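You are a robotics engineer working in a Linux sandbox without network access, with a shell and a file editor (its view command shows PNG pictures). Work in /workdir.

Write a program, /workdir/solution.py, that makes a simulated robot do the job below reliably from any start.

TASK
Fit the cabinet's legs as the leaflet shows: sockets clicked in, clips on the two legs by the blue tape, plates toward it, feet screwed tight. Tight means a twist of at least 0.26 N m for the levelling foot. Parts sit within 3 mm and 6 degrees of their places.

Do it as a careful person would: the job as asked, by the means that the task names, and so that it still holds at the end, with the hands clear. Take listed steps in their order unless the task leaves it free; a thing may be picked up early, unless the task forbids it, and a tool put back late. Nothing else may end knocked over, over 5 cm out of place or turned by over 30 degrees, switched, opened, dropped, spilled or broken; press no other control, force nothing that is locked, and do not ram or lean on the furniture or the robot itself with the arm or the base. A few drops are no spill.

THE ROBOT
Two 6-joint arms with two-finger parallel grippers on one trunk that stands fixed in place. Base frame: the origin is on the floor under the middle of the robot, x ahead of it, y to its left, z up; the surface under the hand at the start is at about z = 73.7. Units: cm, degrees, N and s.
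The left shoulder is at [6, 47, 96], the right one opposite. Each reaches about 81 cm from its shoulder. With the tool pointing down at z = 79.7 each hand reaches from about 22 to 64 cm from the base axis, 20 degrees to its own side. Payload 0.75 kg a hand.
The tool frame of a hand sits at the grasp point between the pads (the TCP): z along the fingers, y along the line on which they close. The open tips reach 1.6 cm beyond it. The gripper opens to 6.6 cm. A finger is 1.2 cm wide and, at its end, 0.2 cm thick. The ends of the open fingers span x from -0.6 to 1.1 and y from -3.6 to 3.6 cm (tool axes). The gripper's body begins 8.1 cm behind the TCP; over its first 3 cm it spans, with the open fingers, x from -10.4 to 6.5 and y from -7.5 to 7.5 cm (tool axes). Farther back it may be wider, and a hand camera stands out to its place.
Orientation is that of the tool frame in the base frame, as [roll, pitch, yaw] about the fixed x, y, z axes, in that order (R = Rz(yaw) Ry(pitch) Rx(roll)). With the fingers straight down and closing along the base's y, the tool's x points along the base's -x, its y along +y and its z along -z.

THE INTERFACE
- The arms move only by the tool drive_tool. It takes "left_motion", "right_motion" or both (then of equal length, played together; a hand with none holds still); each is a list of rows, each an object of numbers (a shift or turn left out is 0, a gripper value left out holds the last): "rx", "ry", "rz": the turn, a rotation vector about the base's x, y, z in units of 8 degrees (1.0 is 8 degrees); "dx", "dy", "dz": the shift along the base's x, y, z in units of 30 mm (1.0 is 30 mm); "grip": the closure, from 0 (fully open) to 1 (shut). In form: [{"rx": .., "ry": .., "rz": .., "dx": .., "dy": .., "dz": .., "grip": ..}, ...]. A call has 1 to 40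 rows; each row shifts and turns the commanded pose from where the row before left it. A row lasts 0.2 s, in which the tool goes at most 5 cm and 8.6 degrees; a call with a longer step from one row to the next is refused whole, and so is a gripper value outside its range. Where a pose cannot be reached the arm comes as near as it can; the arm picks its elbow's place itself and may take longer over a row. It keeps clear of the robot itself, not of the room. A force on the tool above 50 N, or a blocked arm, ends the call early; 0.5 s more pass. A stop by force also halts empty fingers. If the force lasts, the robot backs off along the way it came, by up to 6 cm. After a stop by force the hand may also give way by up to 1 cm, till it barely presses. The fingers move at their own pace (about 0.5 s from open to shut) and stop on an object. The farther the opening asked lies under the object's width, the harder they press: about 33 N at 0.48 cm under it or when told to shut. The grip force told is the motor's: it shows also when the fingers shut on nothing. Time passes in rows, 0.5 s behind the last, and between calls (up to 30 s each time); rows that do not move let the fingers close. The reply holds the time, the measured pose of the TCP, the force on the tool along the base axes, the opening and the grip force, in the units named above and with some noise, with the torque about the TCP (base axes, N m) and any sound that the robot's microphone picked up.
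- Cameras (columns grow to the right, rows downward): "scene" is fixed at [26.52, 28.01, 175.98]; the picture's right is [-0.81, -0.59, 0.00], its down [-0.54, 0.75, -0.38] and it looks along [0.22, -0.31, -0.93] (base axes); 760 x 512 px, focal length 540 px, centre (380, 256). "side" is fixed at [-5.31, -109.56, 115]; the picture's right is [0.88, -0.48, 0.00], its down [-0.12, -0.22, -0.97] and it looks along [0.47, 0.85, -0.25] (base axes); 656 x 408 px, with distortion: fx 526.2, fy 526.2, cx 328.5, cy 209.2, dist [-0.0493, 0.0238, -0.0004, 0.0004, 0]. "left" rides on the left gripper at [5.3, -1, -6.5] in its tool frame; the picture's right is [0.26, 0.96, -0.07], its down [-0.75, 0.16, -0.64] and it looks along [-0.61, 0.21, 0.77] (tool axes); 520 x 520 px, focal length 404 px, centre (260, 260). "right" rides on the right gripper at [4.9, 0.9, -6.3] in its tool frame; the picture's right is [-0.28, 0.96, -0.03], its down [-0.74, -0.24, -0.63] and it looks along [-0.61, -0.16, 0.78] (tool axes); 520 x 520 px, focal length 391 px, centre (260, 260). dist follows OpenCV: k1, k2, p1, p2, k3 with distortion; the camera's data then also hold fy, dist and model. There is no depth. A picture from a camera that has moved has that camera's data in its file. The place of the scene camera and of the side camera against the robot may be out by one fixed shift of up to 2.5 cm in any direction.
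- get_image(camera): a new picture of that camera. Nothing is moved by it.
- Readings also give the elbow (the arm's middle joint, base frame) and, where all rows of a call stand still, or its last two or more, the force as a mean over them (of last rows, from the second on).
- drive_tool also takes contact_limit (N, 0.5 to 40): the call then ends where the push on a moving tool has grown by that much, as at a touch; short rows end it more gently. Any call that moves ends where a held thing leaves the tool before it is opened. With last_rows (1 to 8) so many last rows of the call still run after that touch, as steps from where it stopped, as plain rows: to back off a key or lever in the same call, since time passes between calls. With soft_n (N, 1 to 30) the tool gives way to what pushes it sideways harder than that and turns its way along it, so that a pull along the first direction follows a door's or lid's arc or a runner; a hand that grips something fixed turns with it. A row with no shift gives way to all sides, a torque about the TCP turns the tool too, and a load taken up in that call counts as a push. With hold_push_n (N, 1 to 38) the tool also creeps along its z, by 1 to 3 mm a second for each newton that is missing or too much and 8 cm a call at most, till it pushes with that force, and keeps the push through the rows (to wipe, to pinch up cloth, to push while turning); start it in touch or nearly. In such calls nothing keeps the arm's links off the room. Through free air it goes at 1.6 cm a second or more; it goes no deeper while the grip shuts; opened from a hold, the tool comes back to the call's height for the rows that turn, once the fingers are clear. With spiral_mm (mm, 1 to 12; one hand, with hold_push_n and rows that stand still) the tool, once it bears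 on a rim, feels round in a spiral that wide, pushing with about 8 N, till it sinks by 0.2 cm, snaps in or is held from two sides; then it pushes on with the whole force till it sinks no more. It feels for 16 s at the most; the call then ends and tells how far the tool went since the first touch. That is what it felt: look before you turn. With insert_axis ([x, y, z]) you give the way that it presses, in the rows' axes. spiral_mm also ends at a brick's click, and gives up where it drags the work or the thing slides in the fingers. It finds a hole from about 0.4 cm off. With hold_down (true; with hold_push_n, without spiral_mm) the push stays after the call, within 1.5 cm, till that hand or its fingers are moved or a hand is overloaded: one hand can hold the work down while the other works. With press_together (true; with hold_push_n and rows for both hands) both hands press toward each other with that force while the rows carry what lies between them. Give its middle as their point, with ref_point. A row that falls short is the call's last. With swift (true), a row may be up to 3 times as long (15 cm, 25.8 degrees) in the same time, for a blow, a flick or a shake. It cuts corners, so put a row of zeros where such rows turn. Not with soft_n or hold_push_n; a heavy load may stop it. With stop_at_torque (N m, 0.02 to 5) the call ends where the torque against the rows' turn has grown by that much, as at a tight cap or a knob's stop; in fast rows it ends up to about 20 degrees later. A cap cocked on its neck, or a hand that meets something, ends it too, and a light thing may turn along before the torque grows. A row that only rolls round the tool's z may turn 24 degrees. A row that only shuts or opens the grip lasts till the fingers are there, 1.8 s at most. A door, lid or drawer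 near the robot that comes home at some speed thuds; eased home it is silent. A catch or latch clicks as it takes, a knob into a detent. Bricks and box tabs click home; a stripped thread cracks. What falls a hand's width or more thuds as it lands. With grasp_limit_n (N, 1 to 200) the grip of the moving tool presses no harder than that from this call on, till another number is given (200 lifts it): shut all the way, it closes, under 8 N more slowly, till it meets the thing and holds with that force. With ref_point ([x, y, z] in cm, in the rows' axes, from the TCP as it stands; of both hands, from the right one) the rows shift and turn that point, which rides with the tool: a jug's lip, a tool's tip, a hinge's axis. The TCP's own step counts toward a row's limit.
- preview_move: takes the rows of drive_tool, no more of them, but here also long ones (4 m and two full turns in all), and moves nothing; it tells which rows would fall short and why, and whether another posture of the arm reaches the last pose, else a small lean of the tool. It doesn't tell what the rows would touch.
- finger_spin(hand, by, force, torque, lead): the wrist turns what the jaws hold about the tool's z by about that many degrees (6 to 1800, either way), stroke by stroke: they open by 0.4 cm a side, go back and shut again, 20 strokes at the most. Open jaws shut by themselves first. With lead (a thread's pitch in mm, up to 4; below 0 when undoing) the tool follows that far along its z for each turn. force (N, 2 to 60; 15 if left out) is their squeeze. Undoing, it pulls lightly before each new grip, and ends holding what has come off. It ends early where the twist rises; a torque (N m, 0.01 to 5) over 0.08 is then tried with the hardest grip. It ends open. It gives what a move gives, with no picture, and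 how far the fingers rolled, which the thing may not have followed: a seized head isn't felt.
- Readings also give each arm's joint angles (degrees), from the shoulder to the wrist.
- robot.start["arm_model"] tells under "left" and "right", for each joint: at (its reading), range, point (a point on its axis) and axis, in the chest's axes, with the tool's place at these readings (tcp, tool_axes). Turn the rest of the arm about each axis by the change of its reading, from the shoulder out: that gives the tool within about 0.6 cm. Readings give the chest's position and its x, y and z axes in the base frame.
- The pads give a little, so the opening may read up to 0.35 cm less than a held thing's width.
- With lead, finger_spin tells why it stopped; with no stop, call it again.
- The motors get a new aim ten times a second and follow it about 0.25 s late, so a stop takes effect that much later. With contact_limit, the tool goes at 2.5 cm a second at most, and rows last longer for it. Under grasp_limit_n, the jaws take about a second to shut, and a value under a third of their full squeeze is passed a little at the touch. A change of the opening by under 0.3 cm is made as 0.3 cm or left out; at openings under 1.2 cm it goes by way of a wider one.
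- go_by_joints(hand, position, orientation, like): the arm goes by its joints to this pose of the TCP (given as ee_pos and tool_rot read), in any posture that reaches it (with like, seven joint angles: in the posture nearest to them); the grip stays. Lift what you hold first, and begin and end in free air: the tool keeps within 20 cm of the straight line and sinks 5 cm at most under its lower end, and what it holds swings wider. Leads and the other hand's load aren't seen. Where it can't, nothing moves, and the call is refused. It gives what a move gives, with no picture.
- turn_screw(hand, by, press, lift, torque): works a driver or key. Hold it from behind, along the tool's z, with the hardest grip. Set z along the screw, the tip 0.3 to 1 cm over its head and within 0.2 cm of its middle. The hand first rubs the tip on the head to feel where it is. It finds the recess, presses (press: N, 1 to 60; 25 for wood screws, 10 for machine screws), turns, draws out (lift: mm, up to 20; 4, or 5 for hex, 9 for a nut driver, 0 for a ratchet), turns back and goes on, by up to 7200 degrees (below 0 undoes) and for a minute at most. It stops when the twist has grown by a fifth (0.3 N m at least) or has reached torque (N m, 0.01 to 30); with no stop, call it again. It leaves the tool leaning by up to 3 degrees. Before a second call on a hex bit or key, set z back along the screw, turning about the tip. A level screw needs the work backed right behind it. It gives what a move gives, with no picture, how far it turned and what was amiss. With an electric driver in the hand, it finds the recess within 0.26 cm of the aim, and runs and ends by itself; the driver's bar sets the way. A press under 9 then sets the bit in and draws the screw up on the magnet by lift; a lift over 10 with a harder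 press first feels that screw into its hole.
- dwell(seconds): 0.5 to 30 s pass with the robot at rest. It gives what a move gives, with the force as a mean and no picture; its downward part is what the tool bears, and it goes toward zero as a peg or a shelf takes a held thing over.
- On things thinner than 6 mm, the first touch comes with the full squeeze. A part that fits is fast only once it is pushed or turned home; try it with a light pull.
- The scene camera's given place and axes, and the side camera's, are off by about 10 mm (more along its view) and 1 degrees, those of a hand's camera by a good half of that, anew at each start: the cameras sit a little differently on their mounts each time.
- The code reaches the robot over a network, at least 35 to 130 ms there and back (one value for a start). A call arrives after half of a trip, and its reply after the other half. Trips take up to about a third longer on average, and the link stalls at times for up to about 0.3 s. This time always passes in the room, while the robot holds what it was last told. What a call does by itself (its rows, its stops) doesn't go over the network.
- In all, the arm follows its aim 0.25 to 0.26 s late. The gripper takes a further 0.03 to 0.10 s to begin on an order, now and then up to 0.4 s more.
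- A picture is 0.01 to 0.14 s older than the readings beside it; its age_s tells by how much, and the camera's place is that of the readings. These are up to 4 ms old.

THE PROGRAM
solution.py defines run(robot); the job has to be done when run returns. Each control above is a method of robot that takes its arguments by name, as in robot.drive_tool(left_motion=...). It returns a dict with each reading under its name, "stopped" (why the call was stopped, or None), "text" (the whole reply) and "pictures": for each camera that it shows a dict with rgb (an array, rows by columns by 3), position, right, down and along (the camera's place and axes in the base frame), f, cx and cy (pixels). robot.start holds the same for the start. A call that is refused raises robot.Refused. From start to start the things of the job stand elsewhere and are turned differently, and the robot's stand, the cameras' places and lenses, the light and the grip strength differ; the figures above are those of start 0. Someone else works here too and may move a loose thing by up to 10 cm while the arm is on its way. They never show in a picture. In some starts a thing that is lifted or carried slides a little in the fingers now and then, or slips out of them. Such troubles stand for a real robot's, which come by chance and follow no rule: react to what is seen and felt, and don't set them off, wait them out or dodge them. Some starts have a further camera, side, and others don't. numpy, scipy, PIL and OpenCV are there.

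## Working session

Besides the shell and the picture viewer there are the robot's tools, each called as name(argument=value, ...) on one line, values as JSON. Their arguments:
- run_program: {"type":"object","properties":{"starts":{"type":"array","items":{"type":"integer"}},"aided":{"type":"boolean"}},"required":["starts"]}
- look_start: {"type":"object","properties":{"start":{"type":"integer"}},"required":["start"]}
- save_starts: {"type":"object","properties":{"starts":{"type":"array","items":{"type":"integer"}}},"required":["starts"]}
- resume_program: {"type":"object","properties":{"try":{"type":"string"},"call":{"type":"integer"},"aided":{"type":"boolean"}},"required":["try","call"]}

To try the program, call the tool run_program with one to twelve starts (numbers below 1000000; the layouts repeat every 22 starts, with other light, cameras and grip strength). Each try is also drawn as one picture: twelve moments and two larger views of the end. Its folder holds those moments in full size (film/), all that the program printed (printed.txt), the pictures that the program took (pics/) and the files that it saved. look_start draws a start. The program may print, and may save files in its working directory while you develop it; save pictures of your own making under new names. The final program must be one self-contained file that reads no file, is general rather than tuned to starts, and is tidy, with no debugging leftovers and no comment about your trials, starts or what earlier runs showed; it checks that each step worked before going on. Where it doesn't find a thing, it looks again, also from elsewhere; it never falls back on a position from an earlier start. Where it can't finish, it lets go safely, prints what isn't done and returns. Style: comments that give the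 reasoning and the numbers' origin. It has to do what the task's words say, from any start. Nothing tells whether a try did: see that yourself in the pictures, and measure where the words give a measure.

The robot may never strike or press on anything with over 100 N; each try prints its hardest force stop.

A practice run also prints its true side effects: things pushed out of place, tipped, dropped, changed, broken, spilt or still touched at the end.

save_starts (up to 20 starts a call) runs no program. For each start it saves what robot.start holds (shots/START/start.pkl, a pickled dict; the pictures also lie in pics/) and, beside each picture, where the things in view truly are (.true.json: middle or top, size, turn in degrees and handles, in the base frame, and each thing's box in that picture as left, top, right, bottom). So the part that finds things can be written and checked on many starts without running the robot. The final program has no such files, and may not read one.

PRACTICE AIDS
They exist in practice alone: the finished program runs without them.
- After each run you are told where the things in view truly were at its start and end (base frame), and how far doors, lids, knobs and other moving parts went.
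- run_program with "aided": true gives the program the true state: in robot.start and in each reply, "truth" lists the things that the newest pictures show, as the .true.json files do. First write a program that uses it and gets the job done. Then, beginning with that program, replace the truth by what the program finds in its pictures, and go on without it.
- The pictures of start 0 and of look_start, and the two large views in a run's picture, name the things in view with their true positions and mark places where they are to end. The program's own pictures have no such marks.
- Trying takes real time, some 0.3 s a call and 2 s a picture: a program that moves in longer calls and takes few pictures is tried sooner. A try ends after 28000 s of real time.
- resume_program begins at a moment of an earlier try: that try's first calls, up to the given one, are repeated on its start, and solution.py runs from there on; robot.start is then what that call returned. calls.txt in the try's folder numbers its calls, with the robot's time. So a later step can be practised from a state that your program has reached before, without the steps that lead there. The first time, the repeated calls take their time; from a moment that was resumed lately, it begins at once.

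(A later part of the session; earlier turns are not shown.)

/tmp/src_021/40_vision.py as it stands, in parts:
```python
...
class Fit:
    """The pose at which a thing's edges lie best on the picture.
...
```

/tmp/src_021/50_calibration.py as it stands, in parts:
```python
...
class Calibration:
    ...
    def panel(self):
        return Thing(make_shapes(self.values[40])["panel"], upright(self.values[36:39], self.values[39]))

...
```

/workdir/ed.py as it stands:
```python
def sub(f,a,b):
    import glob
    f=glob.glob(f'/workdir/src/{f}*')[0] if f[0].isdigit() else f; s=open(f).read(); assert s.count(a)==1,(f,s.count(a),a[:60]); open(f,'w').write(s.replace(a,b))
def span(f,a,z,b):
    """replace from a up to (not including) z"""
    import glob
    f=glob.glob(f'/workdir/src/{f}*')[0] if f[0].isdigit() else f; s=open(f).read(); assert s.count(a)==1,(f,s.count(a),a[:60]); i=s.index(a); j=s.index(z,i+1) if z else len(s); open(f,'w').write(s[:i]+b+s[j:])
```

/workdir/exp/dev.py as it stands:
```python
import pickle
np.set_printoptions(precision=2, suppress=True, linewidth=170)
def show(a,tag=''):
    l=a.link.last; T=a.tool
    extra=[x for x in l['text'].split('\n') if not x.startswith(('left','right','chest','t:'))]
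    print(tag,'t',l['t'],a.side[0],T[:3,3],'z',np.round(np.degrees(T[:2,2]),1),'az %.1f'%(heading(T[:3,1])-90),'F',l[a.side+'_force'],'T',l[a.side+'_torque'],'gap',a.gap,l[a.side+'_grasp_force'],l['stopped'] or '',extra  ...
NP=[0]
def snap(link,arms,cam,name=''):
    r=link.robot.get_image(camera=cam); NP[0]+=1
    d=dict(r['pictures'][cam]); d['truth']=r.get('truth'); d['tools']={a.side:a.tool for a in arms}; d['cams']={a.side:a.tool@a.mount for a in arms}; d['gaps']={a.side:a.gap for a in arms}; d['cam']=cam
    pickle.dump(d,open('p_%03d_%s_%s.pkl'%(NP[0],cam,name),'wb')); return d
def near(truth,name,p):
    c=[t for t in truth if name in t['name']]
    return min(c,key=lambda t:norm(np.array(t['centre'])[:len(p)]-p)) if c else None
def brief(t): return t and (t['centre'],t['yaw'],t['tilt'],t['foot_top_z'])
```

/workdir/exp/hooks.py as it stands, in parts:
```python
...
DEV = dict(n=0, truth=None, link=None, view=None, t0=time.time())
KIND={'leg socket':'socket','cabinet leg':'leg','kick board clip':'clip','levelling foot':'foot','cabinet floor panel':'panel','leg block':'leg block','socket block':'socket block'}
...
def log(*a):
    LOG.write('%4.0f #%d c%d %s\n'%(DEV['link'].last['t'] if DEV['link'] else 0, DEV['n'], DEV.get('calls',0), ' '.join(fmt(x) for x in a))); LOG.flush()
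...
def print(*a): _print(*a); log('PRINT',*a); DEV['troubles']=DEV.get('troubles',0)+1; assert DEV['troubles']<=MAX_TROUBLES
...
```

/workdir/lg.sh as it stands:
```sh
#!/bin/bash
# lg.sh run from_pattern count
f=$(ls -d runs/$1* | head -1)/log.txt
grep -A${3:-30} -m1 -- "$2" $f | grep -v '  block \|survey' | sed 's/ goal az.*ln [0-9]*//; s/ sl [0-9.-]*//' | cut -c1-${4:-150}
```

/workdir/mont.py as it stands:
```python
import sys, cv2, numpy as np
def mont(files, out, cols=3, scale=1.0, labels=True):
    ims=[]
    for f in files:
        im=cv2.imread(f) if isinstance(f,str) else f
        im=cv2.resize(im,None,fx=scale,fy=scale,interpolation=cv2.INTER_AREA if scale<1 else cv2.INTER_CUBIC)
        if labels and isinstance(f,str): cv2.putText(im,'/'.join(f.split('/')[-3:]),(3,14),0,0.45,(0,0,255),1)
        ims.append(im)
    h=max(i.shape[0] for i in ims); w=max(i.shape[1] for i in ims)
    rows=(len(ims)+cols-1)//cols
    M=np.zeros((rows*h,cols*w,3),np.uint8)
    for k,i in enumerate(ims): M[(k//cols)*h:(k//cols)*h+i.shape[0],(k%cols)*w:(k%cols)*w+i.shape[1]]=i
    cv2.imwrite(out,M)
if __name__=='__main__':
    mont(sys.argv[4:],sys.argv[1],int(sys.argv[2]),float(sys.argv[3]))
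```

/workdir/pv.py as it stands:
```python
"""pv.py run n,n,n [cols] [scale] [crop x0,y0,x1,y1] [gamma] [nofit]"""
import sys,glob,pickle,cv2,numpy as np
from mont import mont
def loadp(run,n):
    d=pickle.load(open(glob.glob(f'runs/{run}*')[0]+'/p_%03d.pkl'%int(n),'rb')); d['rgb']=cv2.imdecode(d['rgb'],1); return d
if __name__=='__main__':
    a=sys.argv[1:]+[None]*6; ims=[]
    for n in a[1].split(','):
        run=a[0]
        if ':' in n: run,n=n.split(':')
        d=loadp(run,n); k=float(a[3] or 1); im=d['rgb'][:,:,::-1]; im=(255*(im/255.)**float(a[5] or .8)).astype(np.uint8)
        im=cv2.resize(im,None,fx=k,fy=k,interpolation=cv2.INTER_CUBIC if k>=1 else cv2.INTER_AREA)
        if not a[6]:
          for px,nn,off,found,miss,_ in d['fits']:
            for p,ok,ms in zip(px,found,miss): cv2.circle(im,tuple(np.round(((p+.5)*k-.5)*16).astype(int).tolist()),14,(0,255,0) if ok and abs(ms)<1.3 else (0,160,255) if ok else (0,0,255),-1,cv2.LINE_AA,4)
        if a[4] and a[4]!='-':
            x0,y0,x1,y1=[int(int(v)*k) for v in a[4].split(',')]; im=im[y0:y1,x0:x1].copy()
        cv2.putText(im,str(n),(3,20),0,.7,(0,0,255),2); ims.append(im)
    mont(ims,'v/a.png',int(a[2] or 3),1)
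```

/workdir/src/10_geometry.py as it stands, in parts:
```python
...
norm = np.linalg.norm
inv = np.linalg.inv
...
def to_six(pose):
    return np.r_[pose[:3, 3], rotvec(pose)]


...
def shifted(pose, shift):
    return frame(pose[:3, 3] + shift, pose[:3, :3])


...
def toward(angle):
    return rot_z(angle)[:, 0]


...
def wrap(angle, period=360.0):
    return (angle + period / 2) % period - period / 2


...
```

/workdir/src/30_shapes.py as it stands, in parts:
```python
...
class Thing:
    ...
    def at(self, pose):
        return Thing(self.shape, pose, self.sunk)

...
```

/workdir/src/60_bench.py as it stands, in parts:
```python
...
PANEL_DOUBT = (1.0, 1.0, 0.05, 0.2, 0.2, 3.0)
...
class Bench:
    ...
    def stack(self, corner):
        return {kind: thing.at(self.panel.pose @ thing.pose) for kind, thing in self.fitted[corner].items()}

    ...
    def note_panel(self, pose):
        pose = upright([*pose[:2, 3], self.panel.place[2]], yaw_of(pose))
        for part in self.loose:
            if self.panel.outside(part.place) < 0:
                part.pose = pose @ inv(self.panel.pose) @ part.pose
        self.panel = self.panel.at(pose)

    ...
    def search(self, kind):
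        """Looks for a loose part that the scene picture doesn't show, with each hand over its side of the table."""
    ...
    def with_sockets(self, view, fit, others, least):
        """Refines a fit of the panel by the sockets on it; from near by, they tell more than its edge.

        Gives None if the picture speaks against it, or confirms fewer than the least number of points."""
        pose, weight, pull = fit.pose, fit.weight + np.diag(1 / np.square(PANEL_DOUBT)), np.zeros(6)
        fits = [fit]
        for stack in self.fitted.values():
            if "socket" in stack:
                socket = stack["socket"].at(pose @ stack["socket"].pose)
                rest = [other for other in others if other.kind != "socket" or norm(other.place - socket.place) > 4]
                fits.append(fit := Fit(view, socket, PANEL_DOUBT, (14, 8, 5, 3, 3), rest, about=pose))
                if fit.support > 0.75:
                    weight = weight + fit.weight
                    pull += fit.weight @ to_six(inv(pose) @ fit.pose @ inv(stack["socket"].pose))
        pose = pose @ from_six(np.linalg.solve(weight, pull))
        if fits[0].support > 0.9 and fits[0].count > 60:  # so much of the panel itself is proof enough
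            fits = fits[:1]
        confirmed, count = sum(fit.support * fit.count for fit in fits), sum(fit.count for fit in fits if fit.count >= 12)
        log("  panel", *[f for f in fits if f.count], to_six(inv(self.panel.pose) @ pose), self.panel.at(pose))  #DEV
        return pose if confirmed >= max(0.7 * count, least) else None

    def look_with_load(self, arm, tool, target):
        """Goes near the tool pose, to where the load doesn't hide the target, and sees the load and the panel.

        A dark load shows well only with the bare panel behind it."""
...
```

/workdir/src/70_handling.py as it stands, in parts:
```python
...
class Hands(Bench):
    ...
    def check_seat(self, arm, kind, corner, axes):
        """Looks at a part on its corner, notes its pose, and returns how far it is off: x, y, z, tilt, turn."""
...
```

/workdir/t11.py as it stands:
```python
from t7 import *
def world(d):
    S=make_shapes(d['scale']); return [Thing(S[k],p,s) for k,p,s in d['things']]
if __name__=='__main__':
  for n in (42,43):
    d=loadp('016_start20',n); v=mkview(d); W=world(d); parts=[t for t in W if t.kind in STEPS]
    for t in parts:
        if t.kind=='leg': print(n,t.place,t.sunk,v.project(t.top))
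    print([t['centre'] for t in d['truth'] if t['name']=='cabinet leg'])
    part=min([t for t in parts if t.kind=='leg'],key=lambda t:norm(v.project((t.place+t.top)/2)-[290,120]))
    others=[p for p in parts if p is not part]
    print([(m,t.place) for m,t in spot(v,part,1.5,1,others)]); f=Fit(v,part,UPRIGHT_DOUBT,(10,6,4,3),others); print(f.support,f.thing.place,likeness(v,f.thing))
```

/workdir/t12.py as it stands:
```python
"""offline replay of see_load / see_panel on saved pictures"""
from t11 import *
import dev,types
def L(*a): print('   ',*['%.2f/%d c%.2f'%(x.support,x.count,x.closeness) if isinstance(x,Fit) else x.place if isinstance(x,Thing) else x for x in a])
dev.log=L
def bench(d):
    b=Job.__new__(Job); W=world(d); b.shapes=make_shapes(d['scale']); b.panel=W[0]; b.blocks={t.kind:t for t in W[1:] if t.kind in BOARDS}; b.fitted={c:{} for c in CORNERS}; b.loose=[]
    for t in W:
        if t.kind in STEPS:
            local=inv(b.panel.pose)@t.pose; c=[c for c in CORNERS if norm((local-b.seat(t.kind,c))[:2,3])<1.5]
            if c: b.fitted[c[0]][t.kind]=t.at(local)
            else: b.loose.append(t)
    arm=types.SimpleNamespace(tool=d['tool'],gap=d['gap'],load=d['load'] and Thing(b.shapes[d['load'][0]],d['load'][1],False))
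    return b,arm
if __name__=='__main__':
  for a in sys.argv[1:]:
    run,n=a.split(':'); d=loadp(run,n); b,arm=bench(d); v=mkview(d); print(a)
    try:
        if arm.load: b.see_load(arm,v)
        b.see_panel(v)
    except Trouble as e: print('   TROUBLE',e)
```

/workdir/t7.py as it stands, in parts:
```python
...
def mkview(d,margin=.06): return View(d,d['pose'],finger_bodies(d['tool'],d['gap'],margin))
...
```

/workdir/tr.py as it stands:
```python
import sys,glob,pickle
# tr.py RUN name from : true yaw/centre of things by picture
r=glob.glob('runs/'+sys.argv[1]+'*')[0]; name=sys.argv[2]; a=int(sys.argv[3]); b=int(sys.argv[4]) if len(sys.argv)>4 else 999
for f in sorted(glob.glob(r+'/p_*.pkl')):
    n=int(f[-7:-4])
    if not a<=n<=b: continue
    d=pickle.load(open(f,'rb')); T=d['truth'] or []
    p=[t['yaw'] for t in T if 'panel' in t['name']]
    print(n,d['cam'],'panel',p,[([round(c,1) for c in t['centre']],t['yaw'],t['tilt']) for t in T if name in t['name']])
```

```bash
cd /workdir && ./lg.sh 022_start117 "== front left leg" 14 165 | grep -v "  panel"; echo; ./lg.sh 022_start117 "== front right clip" 50 150 | grep -v "  panel\|  down [0-9]"
```

```text
 504 #52 c347 == front left leg 0
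 511 #53 c350   look 12.50 [0.01 -0.03 -0.06] leg[58.98 -34.54 75.77] y50 t0.1 (err[0.18 -0.13 -0.12] y-16 T0)
 518 #53 c355   round r[58.93 -34.52 80.02] az 10 ln 0 Fz 2 Tz 0.04 gap 5.40 off[-0.06 0.02 -0.13]
 528 #53 c359   !! ['stopped in row 20 (right hand): the held thing left the tool; the commanded pose is now the measured one']
 528 #53 c359 PRINT front left leg: the right arm was stopped (stopped in row 20 (right hand): the held thing left the tool; the commanded pose is now the measured o
 528 #53 c359 == front left leg 1
 548 #55 c370   look 12.50 [0.10 -0.16 -0.02] leg[41.20 -6.56 77.23] y25 t0.1 (err[0.60 -0.17 -0.16] y-0 T0)
 558 #55 c379   round l[41.16 -6.32 81.58] az -50 ln 20 Fz 0 Tz -0.03 gap 5.40 off[0.02 0.17 -0.14]
 566 #56 c384   load sup 0.89/79 [0.03 0.02 -0.21 -0.07 -1.46 0.70] leg[40.28 20.97 83.24] y-6 t1.7 (err[0.54 -0.05 -0.36] y0 T1)
 577 #56 c393   touch l[34.68 17.47 84.77] az -82 ln 19 Fz 1 Tz -0.01 gap 3.19 off[0.02 -0.04 0.04]
 578 #56 c394   circle 0.00 l[34.59 17.59 84.42] az -82 ln 19 Fz 8 Tz -0.03 gap 3.19 off[-0.07 0.08 -0.32]

 655 #60 c451 == front right clip 0
 659 #61 c453   look 12.50 [-0.07 0.07 -0.15] clip[44.43 35.86 73.31] y-100 t0.6 (err[0.61 -0.06 -0.31] y-1 T0)
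 662 #61 c455   round l[44.39 35.87 75.41] az -10 ln 0 Fz 3 Tz -0.07 gap 6.60 off[-0.06 0.00 -0.01]
 671 #62 c460   load sup 0.79/231 [-0.07 0.02 0.02 -0.72 -1.25 -7.07] clip[36.48 5.49 81.66] y-119 t1.7 (err[0.47 0.02 -0.27] y-1 T1)
 680 #62 c466   down l[34.78 0.72 77.47] az -21 ln 1 Fz 2 Tz 0.01 gap 4.23 off[0.04 0.00 0.03]
 692 #63 c472   look 12.50 [-0.03 -0.10 -0.12] clip[34.71 0.67 75.24] y-118 t0.7 (err[0.53 -0.03 -0.28] y-1 T0)
 695 #63 c474   round r[34.74 0.63 77.19] az -10 ln 0 Fz 2 Tz 0.04 gap 6.60 off[0.02 -0.04 -0.17]
 702 #64 c479   load sup 0.84/230 [0.02 -0.02 0.05 -0.17 -0.25 -0.36] clip[30.00 -2.50 92.36] y-97 t0.8 (err[0.45 0.05 -0.27] y0 T1)
 702 #64 c479   leg top sup 0.99/90 [0.00 -0.06 -0.01]
 713 #64 c488   touch r[31.56 -10.73 87.90] az 12 ln 1 Fz 2 Tz 0.06 gap 4.15 off[0.13 -0.03 -0.05]
 714 #64 c489   circle 0.00 r[31.20 -11.16 87.03] az 12 ln 1 Fz 3 Tz 0.08 gap 4.15 off[-0.23 -0.45 -0.92]
 731 #64 c501   press 4 r[31.43 -10.76 80.08] az 12 ln 0 Fz 7 Tz 0.11 gap 4.15 off[0.00 -0.05 0.03] 
 732 #64 c502   press 9 r[31.43 -10.77 80.07] az 11 ln 0 Fz 12 Tz -0.07 gap 4.15 off[0.00 -0.06 0.02] 
 738 #65 c507   seat sup 0.96/92 [0.07 0.07 0.01 -0.27 0.03 0.11] clip[31.40 -10.78 78.15] y-96 t0.2 (err[0.36 -0.03 -0.18] y-0 T0)
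 738 #65 c507 == back right foot 0
 742 #66 c509   look 12.50 [-0.14 -0.07 -0.01] foot[39.43 -35.07 75.84] y78 t0.0 (err[0.13 -0.07 -0.07] y-0 T0)
 745 #66 c511   round r[39.34 -35.08 77.86] az 20 ln 4 Fz 4 Tz -0.01 gap 6.55 off[-0.01 0.02 -0.08]
 753 #67 c516   load sup 0.88/147 [0.01 0.00 -0.04 0.19 -0.08 0.29] foot[44.80 -6.74 93.83] y99 t0.3 (err[0.40 -0.04 -0.18] y0 T0)
 753 #67 c516   leg top sup 0.95/83 [-0.02 0.02 -0.01]
 764 #67 c526   touch r[50.33 -12.67 90.29] az 41 ln 4 Fz 1 Tz -0.03 gap 4.90 off[0.16 0.11 0.31]
 765 #67 c527   circle 0.00 r[50.16 -12.75 89.67] az 41 ln 3 Fz 5 Tz -0.01 gap 4.90 off[-0.01 0.03 -0.30]
 773 #67 c528   stroke 160.51 [50.21 -12.71 1.36] r[50.25 -12.64 89.52] az -119 ln 4 Fz 4 Tz 0.15 gap 4.90 False
 797 #67 c537   stroke 317.45 [50.24 -12.65 1.05] r[50.19 -12.81 88.99] az -124 ln 0 Fz 4 Tz 0.10 gap 4.88 False
 818 #67 c546   stroke 317.48 [50.20 -12.67 0.78] r[50.21 -12.75 88.81] az -124 ln 0 Fz 3 Tz 0.14 gap 4.90 False
 843 #67 c554   stroke 317.56 [50.22 -12.67 0.51] r[50.25 -12.62 88.47] az -124 ln 0 Fz 1 Tz 0.11 gap 4.90 False
 865 #67 c560   stroke 317.83 [50.24 -12.73 0.14] r[50.22 -12.71 88.20] az -124 ln 0 Fz 2 Tz 0.12 gap 4.90 False
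 902 #67 c571   stroke 253.13 [50.15 -12.65 -0.07] r[50.19 -12.67 87.64] az -59 ln 0 Fz 3 Tz 0.11 gap 4.90 True
 912 #67 c578   twists [0.12 0.36 0.83] r[50.20 -12.62 87.91] az -168 ln 0 Fz 0 Tz 0.83 gap 4.88 off[-0.00 0.01 0.00]
 919 #68 c584   seat sup 0.77/179 [-0.04 -0.00 0.01 1.67 -0.29 93.63] foot[50.16 -12.70 86.06] y-3 t1.6 (err[0.37 -0.10 -0.25] y0 T0)
 919 #68 c584 == front right foot 0
 926 #69 c586   look 12.50 [-0.13 -0.01 -0.00] foot[47.35 -38.68 75.85] y76 t0.2 (err[0.16 0.02 -0.06] y-0 T0)
 933 #69 c592   round r[47.31 -38.65 77.93] az 10 ln 0 Fz -2 Tz 0.07 gap 6.57 off[-0.04 0.03 0.02]
 942 #70 c597   load sup 0.90/143 [0.04 -0.00 -0.04 0.25 0.10 -0.07] foot[24.20 -6.94 93.73] y129 t0.2 (err[0.40 -0.04 -0.18] y-0 T0)
 942 #70 c597   leg top sup 0.96/74 [-0.00 0.01 -0.01]
```

```bash
cd /workdir && ./lg.sh 022_start117 "== putting" 50 150 | grep -v "  panel\|  down [0-9]"
```

```text
1562 #81 c913 == putting the panel back 0
1566 #82 c915   shove 90 16.50 left (0, 5)
1615 #83 c925   shoved l[41.93 2.13 76.57] az -7 ln 5 Fz 6 Tz 0.16 gap 6.60 off[-0.78 -0.38 0.38]
1622 #84 c929 == front left clip 0
1628 #85 c931   seat sup 0.83/107 [0.09 -0.10 -0.01 -0.94 0.02 -2.58] clip[49.66 15.04 78.13] y-99 t1.0 (err[0.65 -0.09 -0.18] y-0 T0)
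1628 #85 c931 == front right clip 0
1636 #86 c934   seat sup 0.52/89 [0.05 0.25 -0.47 -1.27 0.39 -14.96] clip[47.22 -13.38 77.71] y-111 t1.2 (err[1.32 -0.23 -0.61] y-12 T0)
1645 #86 c941   round r[46.35 -13.08 80.90] az 0 ln 32 Fz 17 Tz -0.03 gap 6.60 off[0.03 0.22 0.53]
1645 #86 c941 PRINT front right clip: the fingers don't get round the clip
1645 #86 c941 == front right clip 1
1664 #88 c953   seat sup 0.43/83 [0.09 0.43 -0.60 -0.90 1.85 -15.93] clip[47.72 -13.44 77.59] y-112 t2.1 (err[1.72 -0.21 -0.72] y-13 T0)
1674 #88 c961   round r[46.83 -13.07 81.01] az 0 ln 32 Fz 21 Tz 0.04 gap 6.60 off[0.18 0.24 0.64]
1674 #88 c961 PRINT front right clip: the fingers don't get round the clip
1674 #88 c961 == front right clip 2
1695 #90 c974   seat sup 0.39/80 [-0.10 0.61 -0.55 0.06 -0.16 8.92] clip[47.91 -13.28 77.64] y-87 t0.2 (err[1.87 -0.20 -0.68] y12 T0)
1706 #90 c983   round r[46.69 -13.00 80.96] az 0 ln 32 Fz 18 Tz 0.13 gap 6.60 off[0.06 0.31 0.59]
1706 #90 c983 PRINT front right clip: the fingers don't get round the clip
1706 #90 c983 == front right clip 3
1727 #92 c995   seat sup 0.78/119 [-0.00 -0.42 -0.03 -1.10 -0.38 -3.07] clip[46.56 -13.27 78.12] y-99 t0.9 (err[0.54 -0.10 -0.20] y-0 T0)
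1734 #92 c1000   round r[45.95 -13.32 80.26] az 0 ln 32 Fz -3 Tz -0.08 gap 6.60 off[0.03 -0.06 -0.08]
1743 #92 c1005   press 4 r[46.12 -13.23 80.27] az 3 ln 33 Fz 7 Tz -0.02 gap 4.21 off[-0.21 0.22 0.00] 
1744 #92 c1006   press 9 r[46.12 -13.24 80.27] az 3 ln 33 Fz 12 Tz -0.04 gap 4.21 off[-0.21 0.21 -0.00] 
1750 #93 c1011   seat sup 0.85/116 [-0.04 -0.36 -0.02 -1.70 0.00 -0.56] clip[46.62 -13.22 78.16] y-97 t1.5 (err[0.40 -0.07 -0.16] y0 T0)
1750 #93 c1011 PRINT front right clip: the clip doesn't sit right
1750 #93 c1011 == clearing the hands 0
1755 #93 c1012 PRINT Not done: front right clip
1755 #93 c1012 real 3175.82 cpu 62.22
```

```bash
cd /workdir && grep "#8[568] .*  panel\|#9[023] .*  panel\|#84.*survey" runs/022_start117/log.txt | cut -c1-170; python3 pv.py 022_start117 86,92,93,54 2 0.9; python3 tr.py 022_start117 leg 53 55
```

```text
1622 #84 c929 survey 31.27 -6.00 panel[57.47 -0.13 75.36] y-96 t0.0 (err[0.47 -0.13 -0.19] y-0 T0) leg block[53.23 -36.65 75.87] y65 t0.0 (err[0.23 -0.05 -0.08] y0 T0) so
1628 #85 c931   panel sup 1.00/50 sup 1.00/54 [-0.03 0.09 -0.03 -0.08 -0.16 -0.12] panel[57.56 -0.10 75.32] y-97 t0.2 (err[0.56 -0.10 -0.22] y-1 T0)
1636 #86 c934   panel sup 0.96/74 [0.03 0.37 0.02 0.15 0.10 0.44] panel[57.92 -0.17 75.38] y-96 t0.2 (err[0.92 -0.17 -0.17] y-0 T0)
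1664 #88 c953   panel sup 0.96/74 [-0.02 0.81 0.01 0.02 0.04 0.22] panel[58.28 -0.20 75.36] y-96 t0.0 (err[1.28 -0.20 -0.19] y-0 T0)
1695 #90 c974   panel sup 0.97/74 [-0.01 0.79 0.01 0.02 0.02 0.25] panel[58.25 -0.20 75.36] y-96 t0.0 (err[1.25 -0.20 -0.19] y-0 T0)
1727 #92 c995   panel sup 0.96/73 [0.01 0.46 0.02 0.21 0.12 0.33] panel[57.93 -0.19 75.38] y-96 t0.2 (err[0.93 -0.19 -0.17] y-0 T0)
1750 #93 c1011   panel sup 0.94/77 [0.16 0.22 0.03 0.19 0.08 0.02] panel[57.92 -0.17 75.39] y-96 t0.2 (err[0.92 -0.17 -0.16] y-0 T0)
53 right panel [-96.0] [([31.1, -10.9, 81.4], 84.0, 0), ([49.9, -12.9, 81.4], 174.0, 0), ([58.8, -34.4, 78.9], 66.0, 0), ([53.0, 15.4, 81.4], 84.0, 0), ([53.0, 15.5, 76.3], 84.0, 0), ([34.2, 17.5, 76.3], 84.0, 0), ([31.1, -10.9, 76.3], -96.0, 0), ([50.0, -12.9, 76.3], 84.0, 0), ([53.0, -36.6, 74.8], -114.0, 0)]
54 scene panel [-96.0] [([31.1, -10.9, 81.4], 84.0, 0), ([49.9, -12.9, 81.4], 174.0, 0), ([40.6, -6.4, 80.4], 115.0, 0), ([53.0, 15.4, 81.4], 84.0, 0), ([53.0, 15.5, 76.3], 84.0, 0), ([34.2, 17.5, 76.3], 84.0, 0), ([31.1, -10.9, 76.3], -96.0, 0), ([50.0, -12.9, 76.3], 84.0, 0), ([53.0, -36.6, 74.8], -114.0, 0)]
55 left panel [-96.0] [([31.1, -10.9, 81.4], 84.0, 0), ([49.9, -12.9, 81.4], 174.0, 0), ([40.6, -6.4, 80.4], 115.0, 0), ([53.0, 15.4, 81.4], 84.0, 0), ([53.0, 15.5, 76.3], 84.0, 0), ([34.2, 17.5, 76.3], 84.0, 0), ([31.1, -10.9, 76.3], -96.0, 0), ([50.0, -12.9, 76.3], 84.0, 0), ([53.0, -36.6, 74.8], -114.0, 0)]
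```

View /workdir/v/a.png

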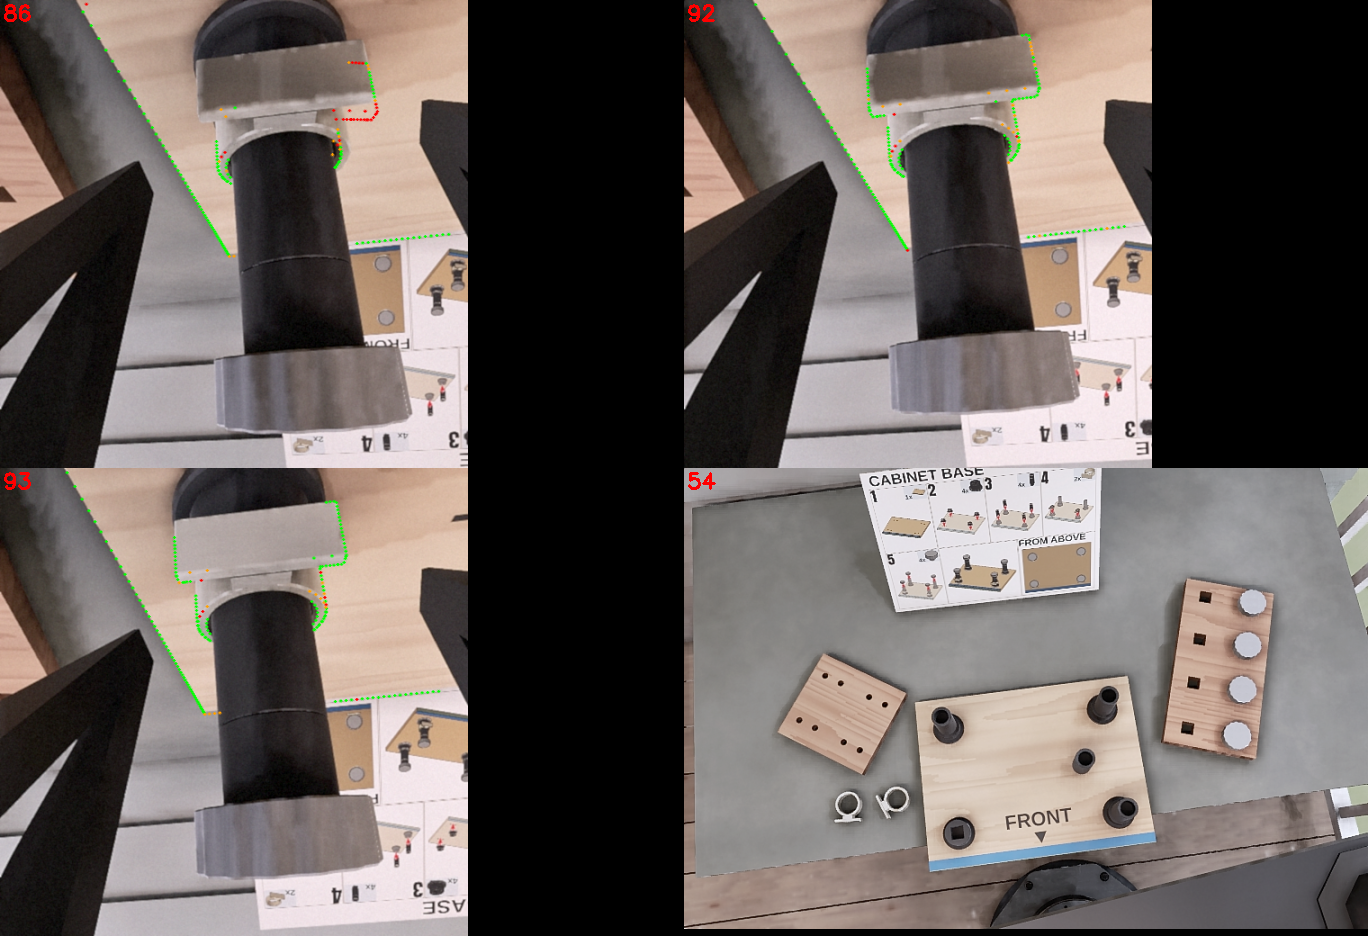

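```bash
cd /workdir && for s in 122 49 119; do echo "--- $s"; grep "slide \|  slid\|shove" runs/022_start$s/log.txt | cut -c1-135; grep " survey" runs/022_start$s/log.txt | cut -c1-75 | sed -n '1p;$p'; grep -A3 "== putting the panel back 0" runs/022_start$s/log.txt | grep survey | cut -c1-75;  done; ./lg.sh 022_start49 "== front right clip" 50 150 | grep "seat\|PRINT\|press"; ./lg.sh 022_start123 "== back left foot" 8 150
```

```text
--- 122
 178 #31 c111 slide [51.22 6.99 74.88 -0.00 -0.00 -90.78] [38.83 3.11 74.88 -0.00 -0.00 -90.43] 55.58
 206 #33 c127   slid [-0.11 0.15 0.00 0.00 0.00 0.07] l[30.50 16.16 77.14] az -9 ln 0 sl 19.9 Fz -5 Tz -0.19 gap 3.83 r[30.33 -9.63 77.
1294 #82 c765   shove 90 9.50 left (-5, -5)
1326 #83 c773   shoved l[33.57 3.79 76.18] az -9 ln 5 sl 7.0 Fz 6 Tz 0.14 gap 6.60 off[0.33 -0.15 0.41] goal az -10 ln 5
1332 #84 c777   shove 90 1.00 left (0, 0)
1346 #85 c781   shoved l[34.65 3.55 75.90] az -8 ln 0 sl 7.3 Fz 2 Tz 0.05 gap 6.60 off[0.53 0.21 0.12] goal az -9 ln 0
  88 #22 c48 survey 29.04 2.00 panel[51.83 7.11 74.88] y-90 t0.0 (err[0.43 
1363 #88 c795 survey 29.04 2.00 panel[48.64 1.04 74.88] y-98 t0.0 (err[0.44
1294 #82 c765 survey 29.04 2.00 panel[37.95 3.14 74.88] y-100 t0.0 (err[0.4
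--- 49
 242 #34 c159 slide [53.42 10.82 75.00 -0.00 -0.00 -109.45] [44.47 9.91 75.00 -0.00 -0.00 -109.66] 59.29
 268 #36 c174   slid [-0.35 0.52 0.00 0.00 0.00 0.73] l[41.03 25.38 77.38] az -30 ln 0 sl 18.1 Fz -6 Tz 0.02 gap 3.91 r[32.45 0.49 77.5
 270 #36 c175   slid [-0.03 -0.08 0.00 0.00 0.00 0.24] l[40.50 25.32 77.38] az -30 ln 0 sl 18.5 Fz -6 Tz 0.26 gap 3.91 r[31.69 0.50 77.
1654 #88 c977   shove 90 8.00 left (0, 0)
1682 #89 c984   shoved l[36.78 11.99 76.16] az -20 ln 1 sl 12.2 Fz 14 Tz 0.27 gap 6.59 off[-1.19 -0.23 0.29] goal az -20 ln 0
1688 #90 c988   shove 180 5.00 right (10, 10)
1710 #91 c994   shoved r[44.94 -6.17 76.27] az 70 ln 10 sl 5.9 Fz 2 Tz 0.09 gap 6.57 off[-0.18 0.57 0.37] goal az 69 ln 10
1717 #92 c998   shove 180 5.00 right (10, 10)
1739 #93 c1004   shoved r[44.81 -6.12 76.30] az 70 ln 10 sl 5.9 Fz 2 Tz 0.12 gap 6.57 off[-0.26 0.63 0.34] goal az 69 ln 10
1757 #96 c1018   shove 180 5.00 right (10, 10)
1781 #97 c1025   shoved r[44.85 -6.20 76.28] az 70 ln 10 sl 5.9 Fz 2 Tz 0.21 gap 6.57 off[-0.21 0.53 0.35] goal az 69 ln 10
1788 #98 c1029   shove 180 5.00 right (10, 10)
1809 #99 c1034   shoved r[44.91 -6.19 76.28] az 70 ln 10 sl 6.0 Fz 3 Tz 0.10 gap 6.57 off[-0.20 0.53 0.31] goal az 69 ln 10
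  89 #22 c48 survey 30.95 4.40 panel[53.47 10.91 75.00] y-110 t0.0 (err[0.4
1816 #100 c1038 survey 30.95 4.40 panel[50.15 6.59 75.00] y-111 t0.0 (err[0
1654 #88 c977 survey 30.95 4.40 panel[44.35 9.88 75.00] y-110 t0.0 (err[0.4
--- 119
 194 #31 c123 slide [49.36 2.84 75.05 0.00 0.00 -87.06] [41.36 -0.15 75.05 -0.00 -0.00 -90.05] 55.65
 225 #33 c141   slid [-0.16 0.36 0.00 0.00 0.00 0.17] l[32.16 14.26 77.54] az -13 ln 0 sl 17.4 Fz 1 Tz -0.04 gap 4.22 r[32.09 -14.31 77
1464 #82 c803   shove 90 7.50 left (0, 0)
1492 #83 c809   shoved l[31.90 -0.87 76.39] az -1 ln 1 sl 4.9 Fz 10 Tz 0.40 gap 6.59 off[-1.40 -0.88 0.52] goal az -0 ln 0
1499 #84 c813   shove 90 2.00 left (0, 0)
1517 #85 c819   shoved l[32.63 -1.30 76.19] az -1 ln 1 sl 4.0 Fz 8 Tz 0.42 gap 6.59 off[-0.88 -0.43 0.33] goal az -1 ln 0
  90 #22 c48 survey 30.65 -2.40 panel[49.36 2.85 75.05] y-87 t0.0 (err[0.46
1524 #86 c823 survey 30.65 -2.40 panel[48.28 -1.43 75.05] y-90 t0.0 (err[0.
1464 #82 c803 survey 30.65 -2.40 panel[41.68 -0.07 75.05] y-90 t0.0 (err[0.
 691 #67 c482   press 4 r[31.57 0.69 79.76] az -10 ln 13 Fz 7 Tz -0.01 gap 3.84 off[0.01 0.11 -0.03] 
 692 #67 c483   press 9 r[31.55 0.70 79.73] az -10 ln 13 Fz 11 Tz -0.02 gap 3.84 off[-0.01 0.12 -0.05] 
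 698 #68 c488   seat sup 0.93/99 [-0.04 -0.07 -0.06 -0.14 -0.10 -4.53] clip[31.66 0.62 77.52] y-114 t0.1 (err[0.49 -0.21 -0.08] y-0 T1)
 698 #68 c488 PRINT front right clip: the clip doesn't sit right
 718 #70 c500   seat sup 0.88/104 [-0.04 -0.09 -0.10 -0.37 0.17 -4.38] clip[31.80 0.61 77.48] y-114 t0.2 (err[0.63 -0.22 -0.12] y-0 T1)
 736 #70 c513   press 4 r[31.78 0.39 79.52] az 4 ln 0 Fz 6 Tz 0.05 gap 3.93 off[-0.04 0.02 -0.07] 
 737 #70 c514   press 9 r[31.77 0.39 79.50] az 4 ln 0 Fz 11 Tz -0.01 gap 3.93 off[-0.05 0.02 -0.09] 
 744 #71 c519   seat sup 0.90/94 [-0.02 0.03 -0.13 -0.40 0.28 0.39] clip[31.91 0.55 77.46] y-109 t0.4 (err[0.63 -0.21 -0.03] y-0 T1)
 968 #71 c624 == back left foot 0
 975 #72 c626   look 12.50 [-0.18 0.01 0.07] foot[62.29 -30.54 75.91] y96 t0.1 (err[0.39 0.15 0.11] y0 T0)
 982 #72 c633   round r[62.10 -30.54 77.90] az 20 ln 4 Fz 3 Tz -0.05 gap 6.58 off[-0.11 0.03 -0.12]
 991 #73 c638   load sup 0.95/142 [-0.13 -0.00 -0.05 0.25 -0.53 -4.28] foot[41.16 -1.21 80.14] y132 t0.7 (err[0.26 0.09 0.14] y-0 T1)
 991 #73 c638   panel sup 1.00/37 sup 1.00/35 [-0.04 -0.01 -0.00 -0.02 -0.01 0.11] panel[39.44 4.38 75.39] y-89 t0.0 (err[0.24 0.18 0.02] y-0 T0)
 997 #73 c643   down r[36.26 1.58 79.42] az 60 ln 3 Fz 4 Tz 0.01 gap 4.96 off[-0.01 -0.02 0.06]
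1009 #74 c649   look 12.50 [0.18 0.20 0.11] foot[36.45 1.79 77.43] y131 t0.5 (err[0.24 0.19 0.12] y0 T0)
1018 #74 c658   round l[36.69 1.41 79.77] az -50 ln 1 Fz -4 Tz -0.08 gap 6.61 off[0.24 -0.38 0.27]
1018 #74 c658 PRINT back left foot: the fingers don't get round the foot
```

```bash
cd /workdir && for f in runs/021*/log.txt runs/022*/log.txt; do echo -n "${f:5:12} "; grep "twists" $f | sed 's/.*twists \(\[[^]]*\]\).*/\1/; s/0\././g' | tr '\n' ' '; echo; done; ./lg.sh 022_start122 "== back right foot" 200 135 | grep "True\|  panel\|twists" | sed 's/sup.*\] panel/P/; s/(err.*//' | cut -c1-110 | head -24
```

```text
021_start25/ [.12 .07 .17 .27 .30 .39 .37 .35 .31 .36 .38 .32 .31 .52 .67] [.08 .09 .13 .13 .18 .23 .33 .51 .63] [.07 .10 .16 .16 .21 .29 .42 .42 .53 .72] [.12 .18 .22 .29 .27 .46 .45 .64] 
021_start30/ [.14 .22 .29 .33 .45 .51 .69] [.13 .21 .27 .40 .52 .64] [.11 .15 .18 .17 .19 .34 .35 .55 .62] [.08 .11 .12 .20 .35 .43 .55 .71] 
021_start33/ [.13 .15 .32 .41 .54 .75] [.10 .14 .31 .37 .62] [.16 .15 .26 .31 .54 .70] [.23 .27 .39 .43 .47 .43 .47 .45 .40 .49] 
021_start36/ [.15 .10 .15 .15 .25 .36 .48 .60] [.13 .22 .31 .44 .49 .55] [.09 .14 .24 .35 .46 .48 .43 .47 .47] [.18 .28 .36 .33 .34 .36 .41 .40 .41 .45 .41 .47 .43 .45 .49 .52] 
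021_start42/ [.13 .13 .17 .11 .21 .27 .42 .50 .79] [.14 .15 .21 .32 .37 .43 .44 .39 .39 .41 .39 .51 .60] [.13 .25 .23 .38 .34 .39 .41 .46 .44 .37 .44 .42 .44 .47 .46] [.06 .13 .14 .22 .28 .39 .34 .42 .35 .39 .58] 
021_start49/ 
022_start112 [.18 .28 .35 .50 .62] [.18 .18 .20 .28 .42 .61] [.26 .28 .31 .33 .33 .37 .35 .33 .38 .42 .42 .38 .42 .43 .37 .41 .47 .63] [.17 .15 .22 .31 .41 .52 .70] 
022_start114 [.18 .33 .33 .33 .32 .35 .33 .38 .40 .41 .39 .43 .44 .44 .42 .47 .43 .43 .45 .60] [.09 .19 .19 .34 .39 .40 .41 .43 .43 .44 .52 .47 .47] [.11 .26 .41 .43 .54 .75] [.11 .29 .41 .41 .43 .42 .45 .43 .44 .45 .43 .53 .79] 
022_start117 [.12 .36 .83] [.13 .21 .27 .32 .29 .29 .30 .32 .30 .30 .35 .37 .43 .44 .37 .39 .32 .44 .61] [.16 .23 .33 .28 .37 .37 .39 .39 .38 .38 .43 .44 .39 .41 .57] [.08 .16 .15 .29 .34 .55 .74] 
022_start119 [.09 .12 .11 .16 .32 .44 .62] [.18 .16 .22 .29 .29 .36 .43 .36 .39 .42 .54 .81] [.43 .69] [.07 .09 .22 .41 .59] 
022_start120 [.09 .14 .23 .36 .38 .49 .50 .46 .56] [.09 .25 .31 .30 .35 .30 .37 .36 .39 .48 .54 .52] [.19 .19 .26 .33 .51 .54 .56] [.13 .29 .42 .51 .50 .51] 
022_start122 [.12 .09 .15 .24 .34 .43 .58] [.10 .16 .24 .45 .49 .54 .52] [.11 .22 .16 .26 .35 .43 .54 .58] [.19 .16 .08 .26 .31 .34 .51 .61] 
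022_start123 [.18 .29 .45 .55 .75] [.13 .12 .17 .26 .37 .57] [.12 .24 .36 .44 .70] [.23 .32 .40 .37 .41 .61] 
022_start129 
022_start49/ [.08 .09 .26 .32 .32 .30 .38 .43 .41 .36 .42 .40 .37 .41 .63] [.11 .18 .20 .22 .28 .50 .55 .72] [.14 .20 .33 .33 .39 .34 .41 .41 .40 .39 .39 .38 .41 .50 .60] [.18 .14 .17 .25 .37 .42 .52 .73] 
 638 #67 c445   panel P[37.83 3.14 74.87] y-92 t0.2 
 745 #67 c483   stroke 213.31 [45.63 -10.18 0.05] r[45.57 -10.17 86.34] az -14 ln 0 Fz 0 Tz 0.23 gap 4.42 True
 760 #67 c497   twists [0.12 0.09 0.15 0.24 0.34 0.43 0.58] r[45.75 -10.01 86.36] az -167 ln 0 Fz 5 Tz 0.58 ga
 766 #68 c503   panel P[37.88 3.32 74.85] y-94 t0.1 
 784 #70 c512   panel P[37.95 3.32 74.86] y-94 t0.1 
 900 #70 c557   stroke 228.95 [28.31 -8.82 0.07] r[28.29 -8.82 86.47] az -14 ln 0 Fz 0 Tz 0.24 gap 4.39 True
 914 #70 c569   twists [0.10 0.16 0.24 0.45 0.49 0.54 0.52] r[28.27 -8.84 86.36] az -150 ln 0 Fz 4 Tz 0.52 gap
 920 #71 c575   panel P[38.33 2.99 74.84] y-97 t0.2 
 943 #73 c589   panel P[38.44 2.89 74.88] y-97 t0.0 
 973 #75 c610   panel P[38.42 3.04 74.88] y-97 t0.0 
1090 #75 c659   stroke 280.34 [48.58 14.69 0.07] l[48.66 14.72 86.33] az -162 ln 1 Fz 1 Tz 0.16 gap 4.39 True
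1108 #75 c674   twists [0.11 0.22 0.16 0.26 0.35 0.43 0.54 0.58] l[48.41 14.76 86.45] az 112 ln 0 Fz 3 Tz 0.58
1114 #76 c680   panel P[38.23 3.20 74.87] y-98 t0.2 
1139 #78 c696   panel P[38.25 3.25 74.87] y-98 t0.1 
1165 #80 c712   panel P[38.21 3.18 74.86] y-98 t0.1 
1267 #80 c742   stroke 223.90 [31.54 17.34 0.19] l[31.48 17.36 86.67] az -117 ln 0 Fz -0 Tz 0.18 gap 4.39 True
1283 #80 c757   twists [0.19 0.16 0.08 0.26 0.31 0.34 0.51 0.61] l[31.61 17.31 86.54] az 100 ln 0 Fz 2 Tz 0.61
1289 #81 c763   panel P[37.90 3.14 74.85] y-100 t0.2 
1299 #83 c767   panel P[37.95 3.14 74.88] y-100 t0.0 
1338 #85 c779   panel P[47.40 1.26 74.90] y-99 t0.1 
1370 #89 c797   panel P[48.68 1.04 74.86] y-98 t0.2 
1393 #90 c814   panel P[48.65 1.02 74.85] y-98 t0.2 
1400 #91 c817   panel P[48.69 0.97 74.87] y-98 t0.2 
1421 #92 c833   panel P[48.70 0.97 74.87] y-98 t0.2 
```

```bash
cd /workdir && cat > t15.py <<'E'
"""offline replay of check_seat: t15.py kind [jitter]"""
from t12 import *
import re
dev.log=lambda *a:O.append(a)
kind=sys.argv[1]; jit=float(sys.argv[2]) if len(sys.argv)>2 else 0; rng=np.random.default_rng(0); R=[]
for f in sorted(glob.glob('runs/02[1-9]*/log.txt')):
    corner=None
    for l in open(f):
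        m=re.search(r'== ((front|back) \w+) (\w+)',l)
        if m: corner,k=m.group(1),m.group(3)
        if '  seat ' in l and k==kind:
            n=int(re.search(r'#(\d+)',l).group(1)); run=f.split('/')[1]; d=loadp(run,n); b,arm=bench(d); v=mkview(d); O=[]
            if not d['truth'] or kind not in b.fitted[corner]: continue
            b.look_at=lambda *a:v; b.note_panel(shifted(b.panel.pose,jit*toward(rng.uniform(0,360))))
            try: r=b.check_seat(arm,kind,corner,None)
            except Trouble as e: print(run,n,e); continue
            fit=O[-1][1]; T=[t for t in d['truth'] if KIND.get(t['name'])==kind]; P=[t for t in d['truth'] if 'panel' in t['name']]
            t=min(T,key=lambda t:norm(t['centre']-fit.thing.place)); ty=wrap(t['yaw']-P[0]['yaw']) if P and kind=='clip' else 0
            R.append([fit.support,norm(r[:2]),r[2],r[3],r[4]-ty])
            if fit.support<.7 or norm(r[:2])>.28 or abs(r[2])>.3 or r[3]>3 or abs(r[4]-ty)>2: print(run,n,'%.2f/%d'%(fit.support,fit.count),r,ty,t['tilt'])
R=np.array(R); R=R[np.isfinite(R).all(1)]; print(len(R),R.mean(0),R.std(0))
E
python3 t15.py clip & python3 t15.py clip 0.5 > /tmp/o.txt; wait; echo; wc -l /tmp/o.txt; tail -1 /tmp/o.txt
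```

```text
021_start25 60 0.63/91 [-0.06  0.07 -0.41  1.03  0.08] 0.0 0
021_start25 62 0.67/92 [-0.06  0.05 -0.32  1.29 -0.12] 0.0 0
022_start117 86 0.52/89 [inf inf inf inf inf] -3.0 0
022_start117 88 0.43/83 [inf inf inf inf inf] -3.0 0
022_start117 90 0.39/80 [inf inf inf inf inf] -3.0 0
022_start117 92 0.78/119 [-0.   -0.42 -0.03  1.16 -3.06] -3.0 0
022_start117 93 0.85/116 [-0.04 -0.36 -0.02  1.7  -0.56] -1.0 0
75 [ 0.89  0.13 -0.03  0.84 -0.12] [0.06 0.06 0.07 0.39 0.54]

12 /tmp/o.txt
75 [ 0.89  0.13 -0.08  0.86 -0.16] [0.06 0.06 0.15 0.42 0.54]
```

```bash
cd /workdir && python3 - <<'E'
from ed import *
sub('60','''                fits.append(fit := Fit(view, socket, PANEL_DOUBT, (14, 8, 5, 3, 3), rest, about=pose))
''','''                # Far edges, seen flat, may mislead; so the socket is also sought from where it was.
                guesses = socket, socket.at(self.panel.pose @ stack["socket"].pose)
                fit = max((Fit(view, guess, PANEL_DOUBT, reaches, rest, about=guess.pose @ inv(stack["socket"].pose))
                           for guess in guesses for reaches in ((14, 8, 5, 3, 3), (30, 20, 12, 6, 3, 3))),
                          key=lambda fit: (fit.closeness - 0.4) * fit.count)
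                fits.append(fit)
''')
sub('60','''        if fits[0].support > 0.9 and fits[0].count > 60:  # so much of the panel itself is proof enough
            fits = fits[:1]
        confirmed, count = sum(fit.support * fit.count for fit in fits), sum(fit.count for fit in fits if fit.count >= 12)
        log("  panel", *[f for f in fits if f.count], to_six(inv(self.panel.pose) @ pose), self.panel.at(pose))  #DEV
''','''        log("  panel", *[f for f in fits if f.count], to_six(inv(self.panel.pose) @ pose), self.panel.at(pose))  #DEV
        if fits[0].support > 0.8 and fits[0].count > 60:  # so much of the panel itself is proof enough
            fits = fits[:1]
        confirmed = sum(fit.support * fit.count for fit in fits)
        count = sum(fit.count for fit in fits if fit.count >= 12)
''')
E
python3 t12.py 022_start117:86 022_start117:88 022_start117:92 022_start117:93 022_start117:85 022_start129:30 022_start49:30
```

```text
022_start117:86
      panel 0.96/74 c0.89 0.95/44 c0.88 [0.03 0.37 0.02 0.15 0.1  0.44] [57.92 -0.17 75.38]
022_start117:88
      panel 0.96/74 c0.89 1.00/28 c0.90 [-0.01  0.48  0.03  0.27  0.13  0.34] [57.95 -0.17 75.39]
022_start117:92
      panel 0.96/73 c0.90 0.96/27 c0.91 [0.01 0.46 0.02 0.21 0.12 0.33] [57.93 -0.19 75.38]
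022_start117:93
      panel 0.94/77 c0.88 0.93/27 c0.82 [0.16 0.22 0.03 0.19 0.08 0.02] [57.92 -0.17 75.39]
022_start117:85
      panel 1.00/50 c0.91 1.00/55 c0.95 [-0.04  0.09 -0.03 -0.08 -0.16 -0.12] [57.56 -0.1  75.32]
022_start129:30
      panel 0.83/129 c0.72 0.88/81 c0.80 0.49/156 c0.43 [-0.04  0.03  0.03 -0.07  0.1   0.15] [53.15 11.85 75.72]
022_start49:30
      panel 0.95/144 c0.91 0.95/83 c0.75 0.69/160 c0.47 [ 0.33 -0.    0.01  0.05  0.16  0.24] [53.23 10.23 75.  ]
```

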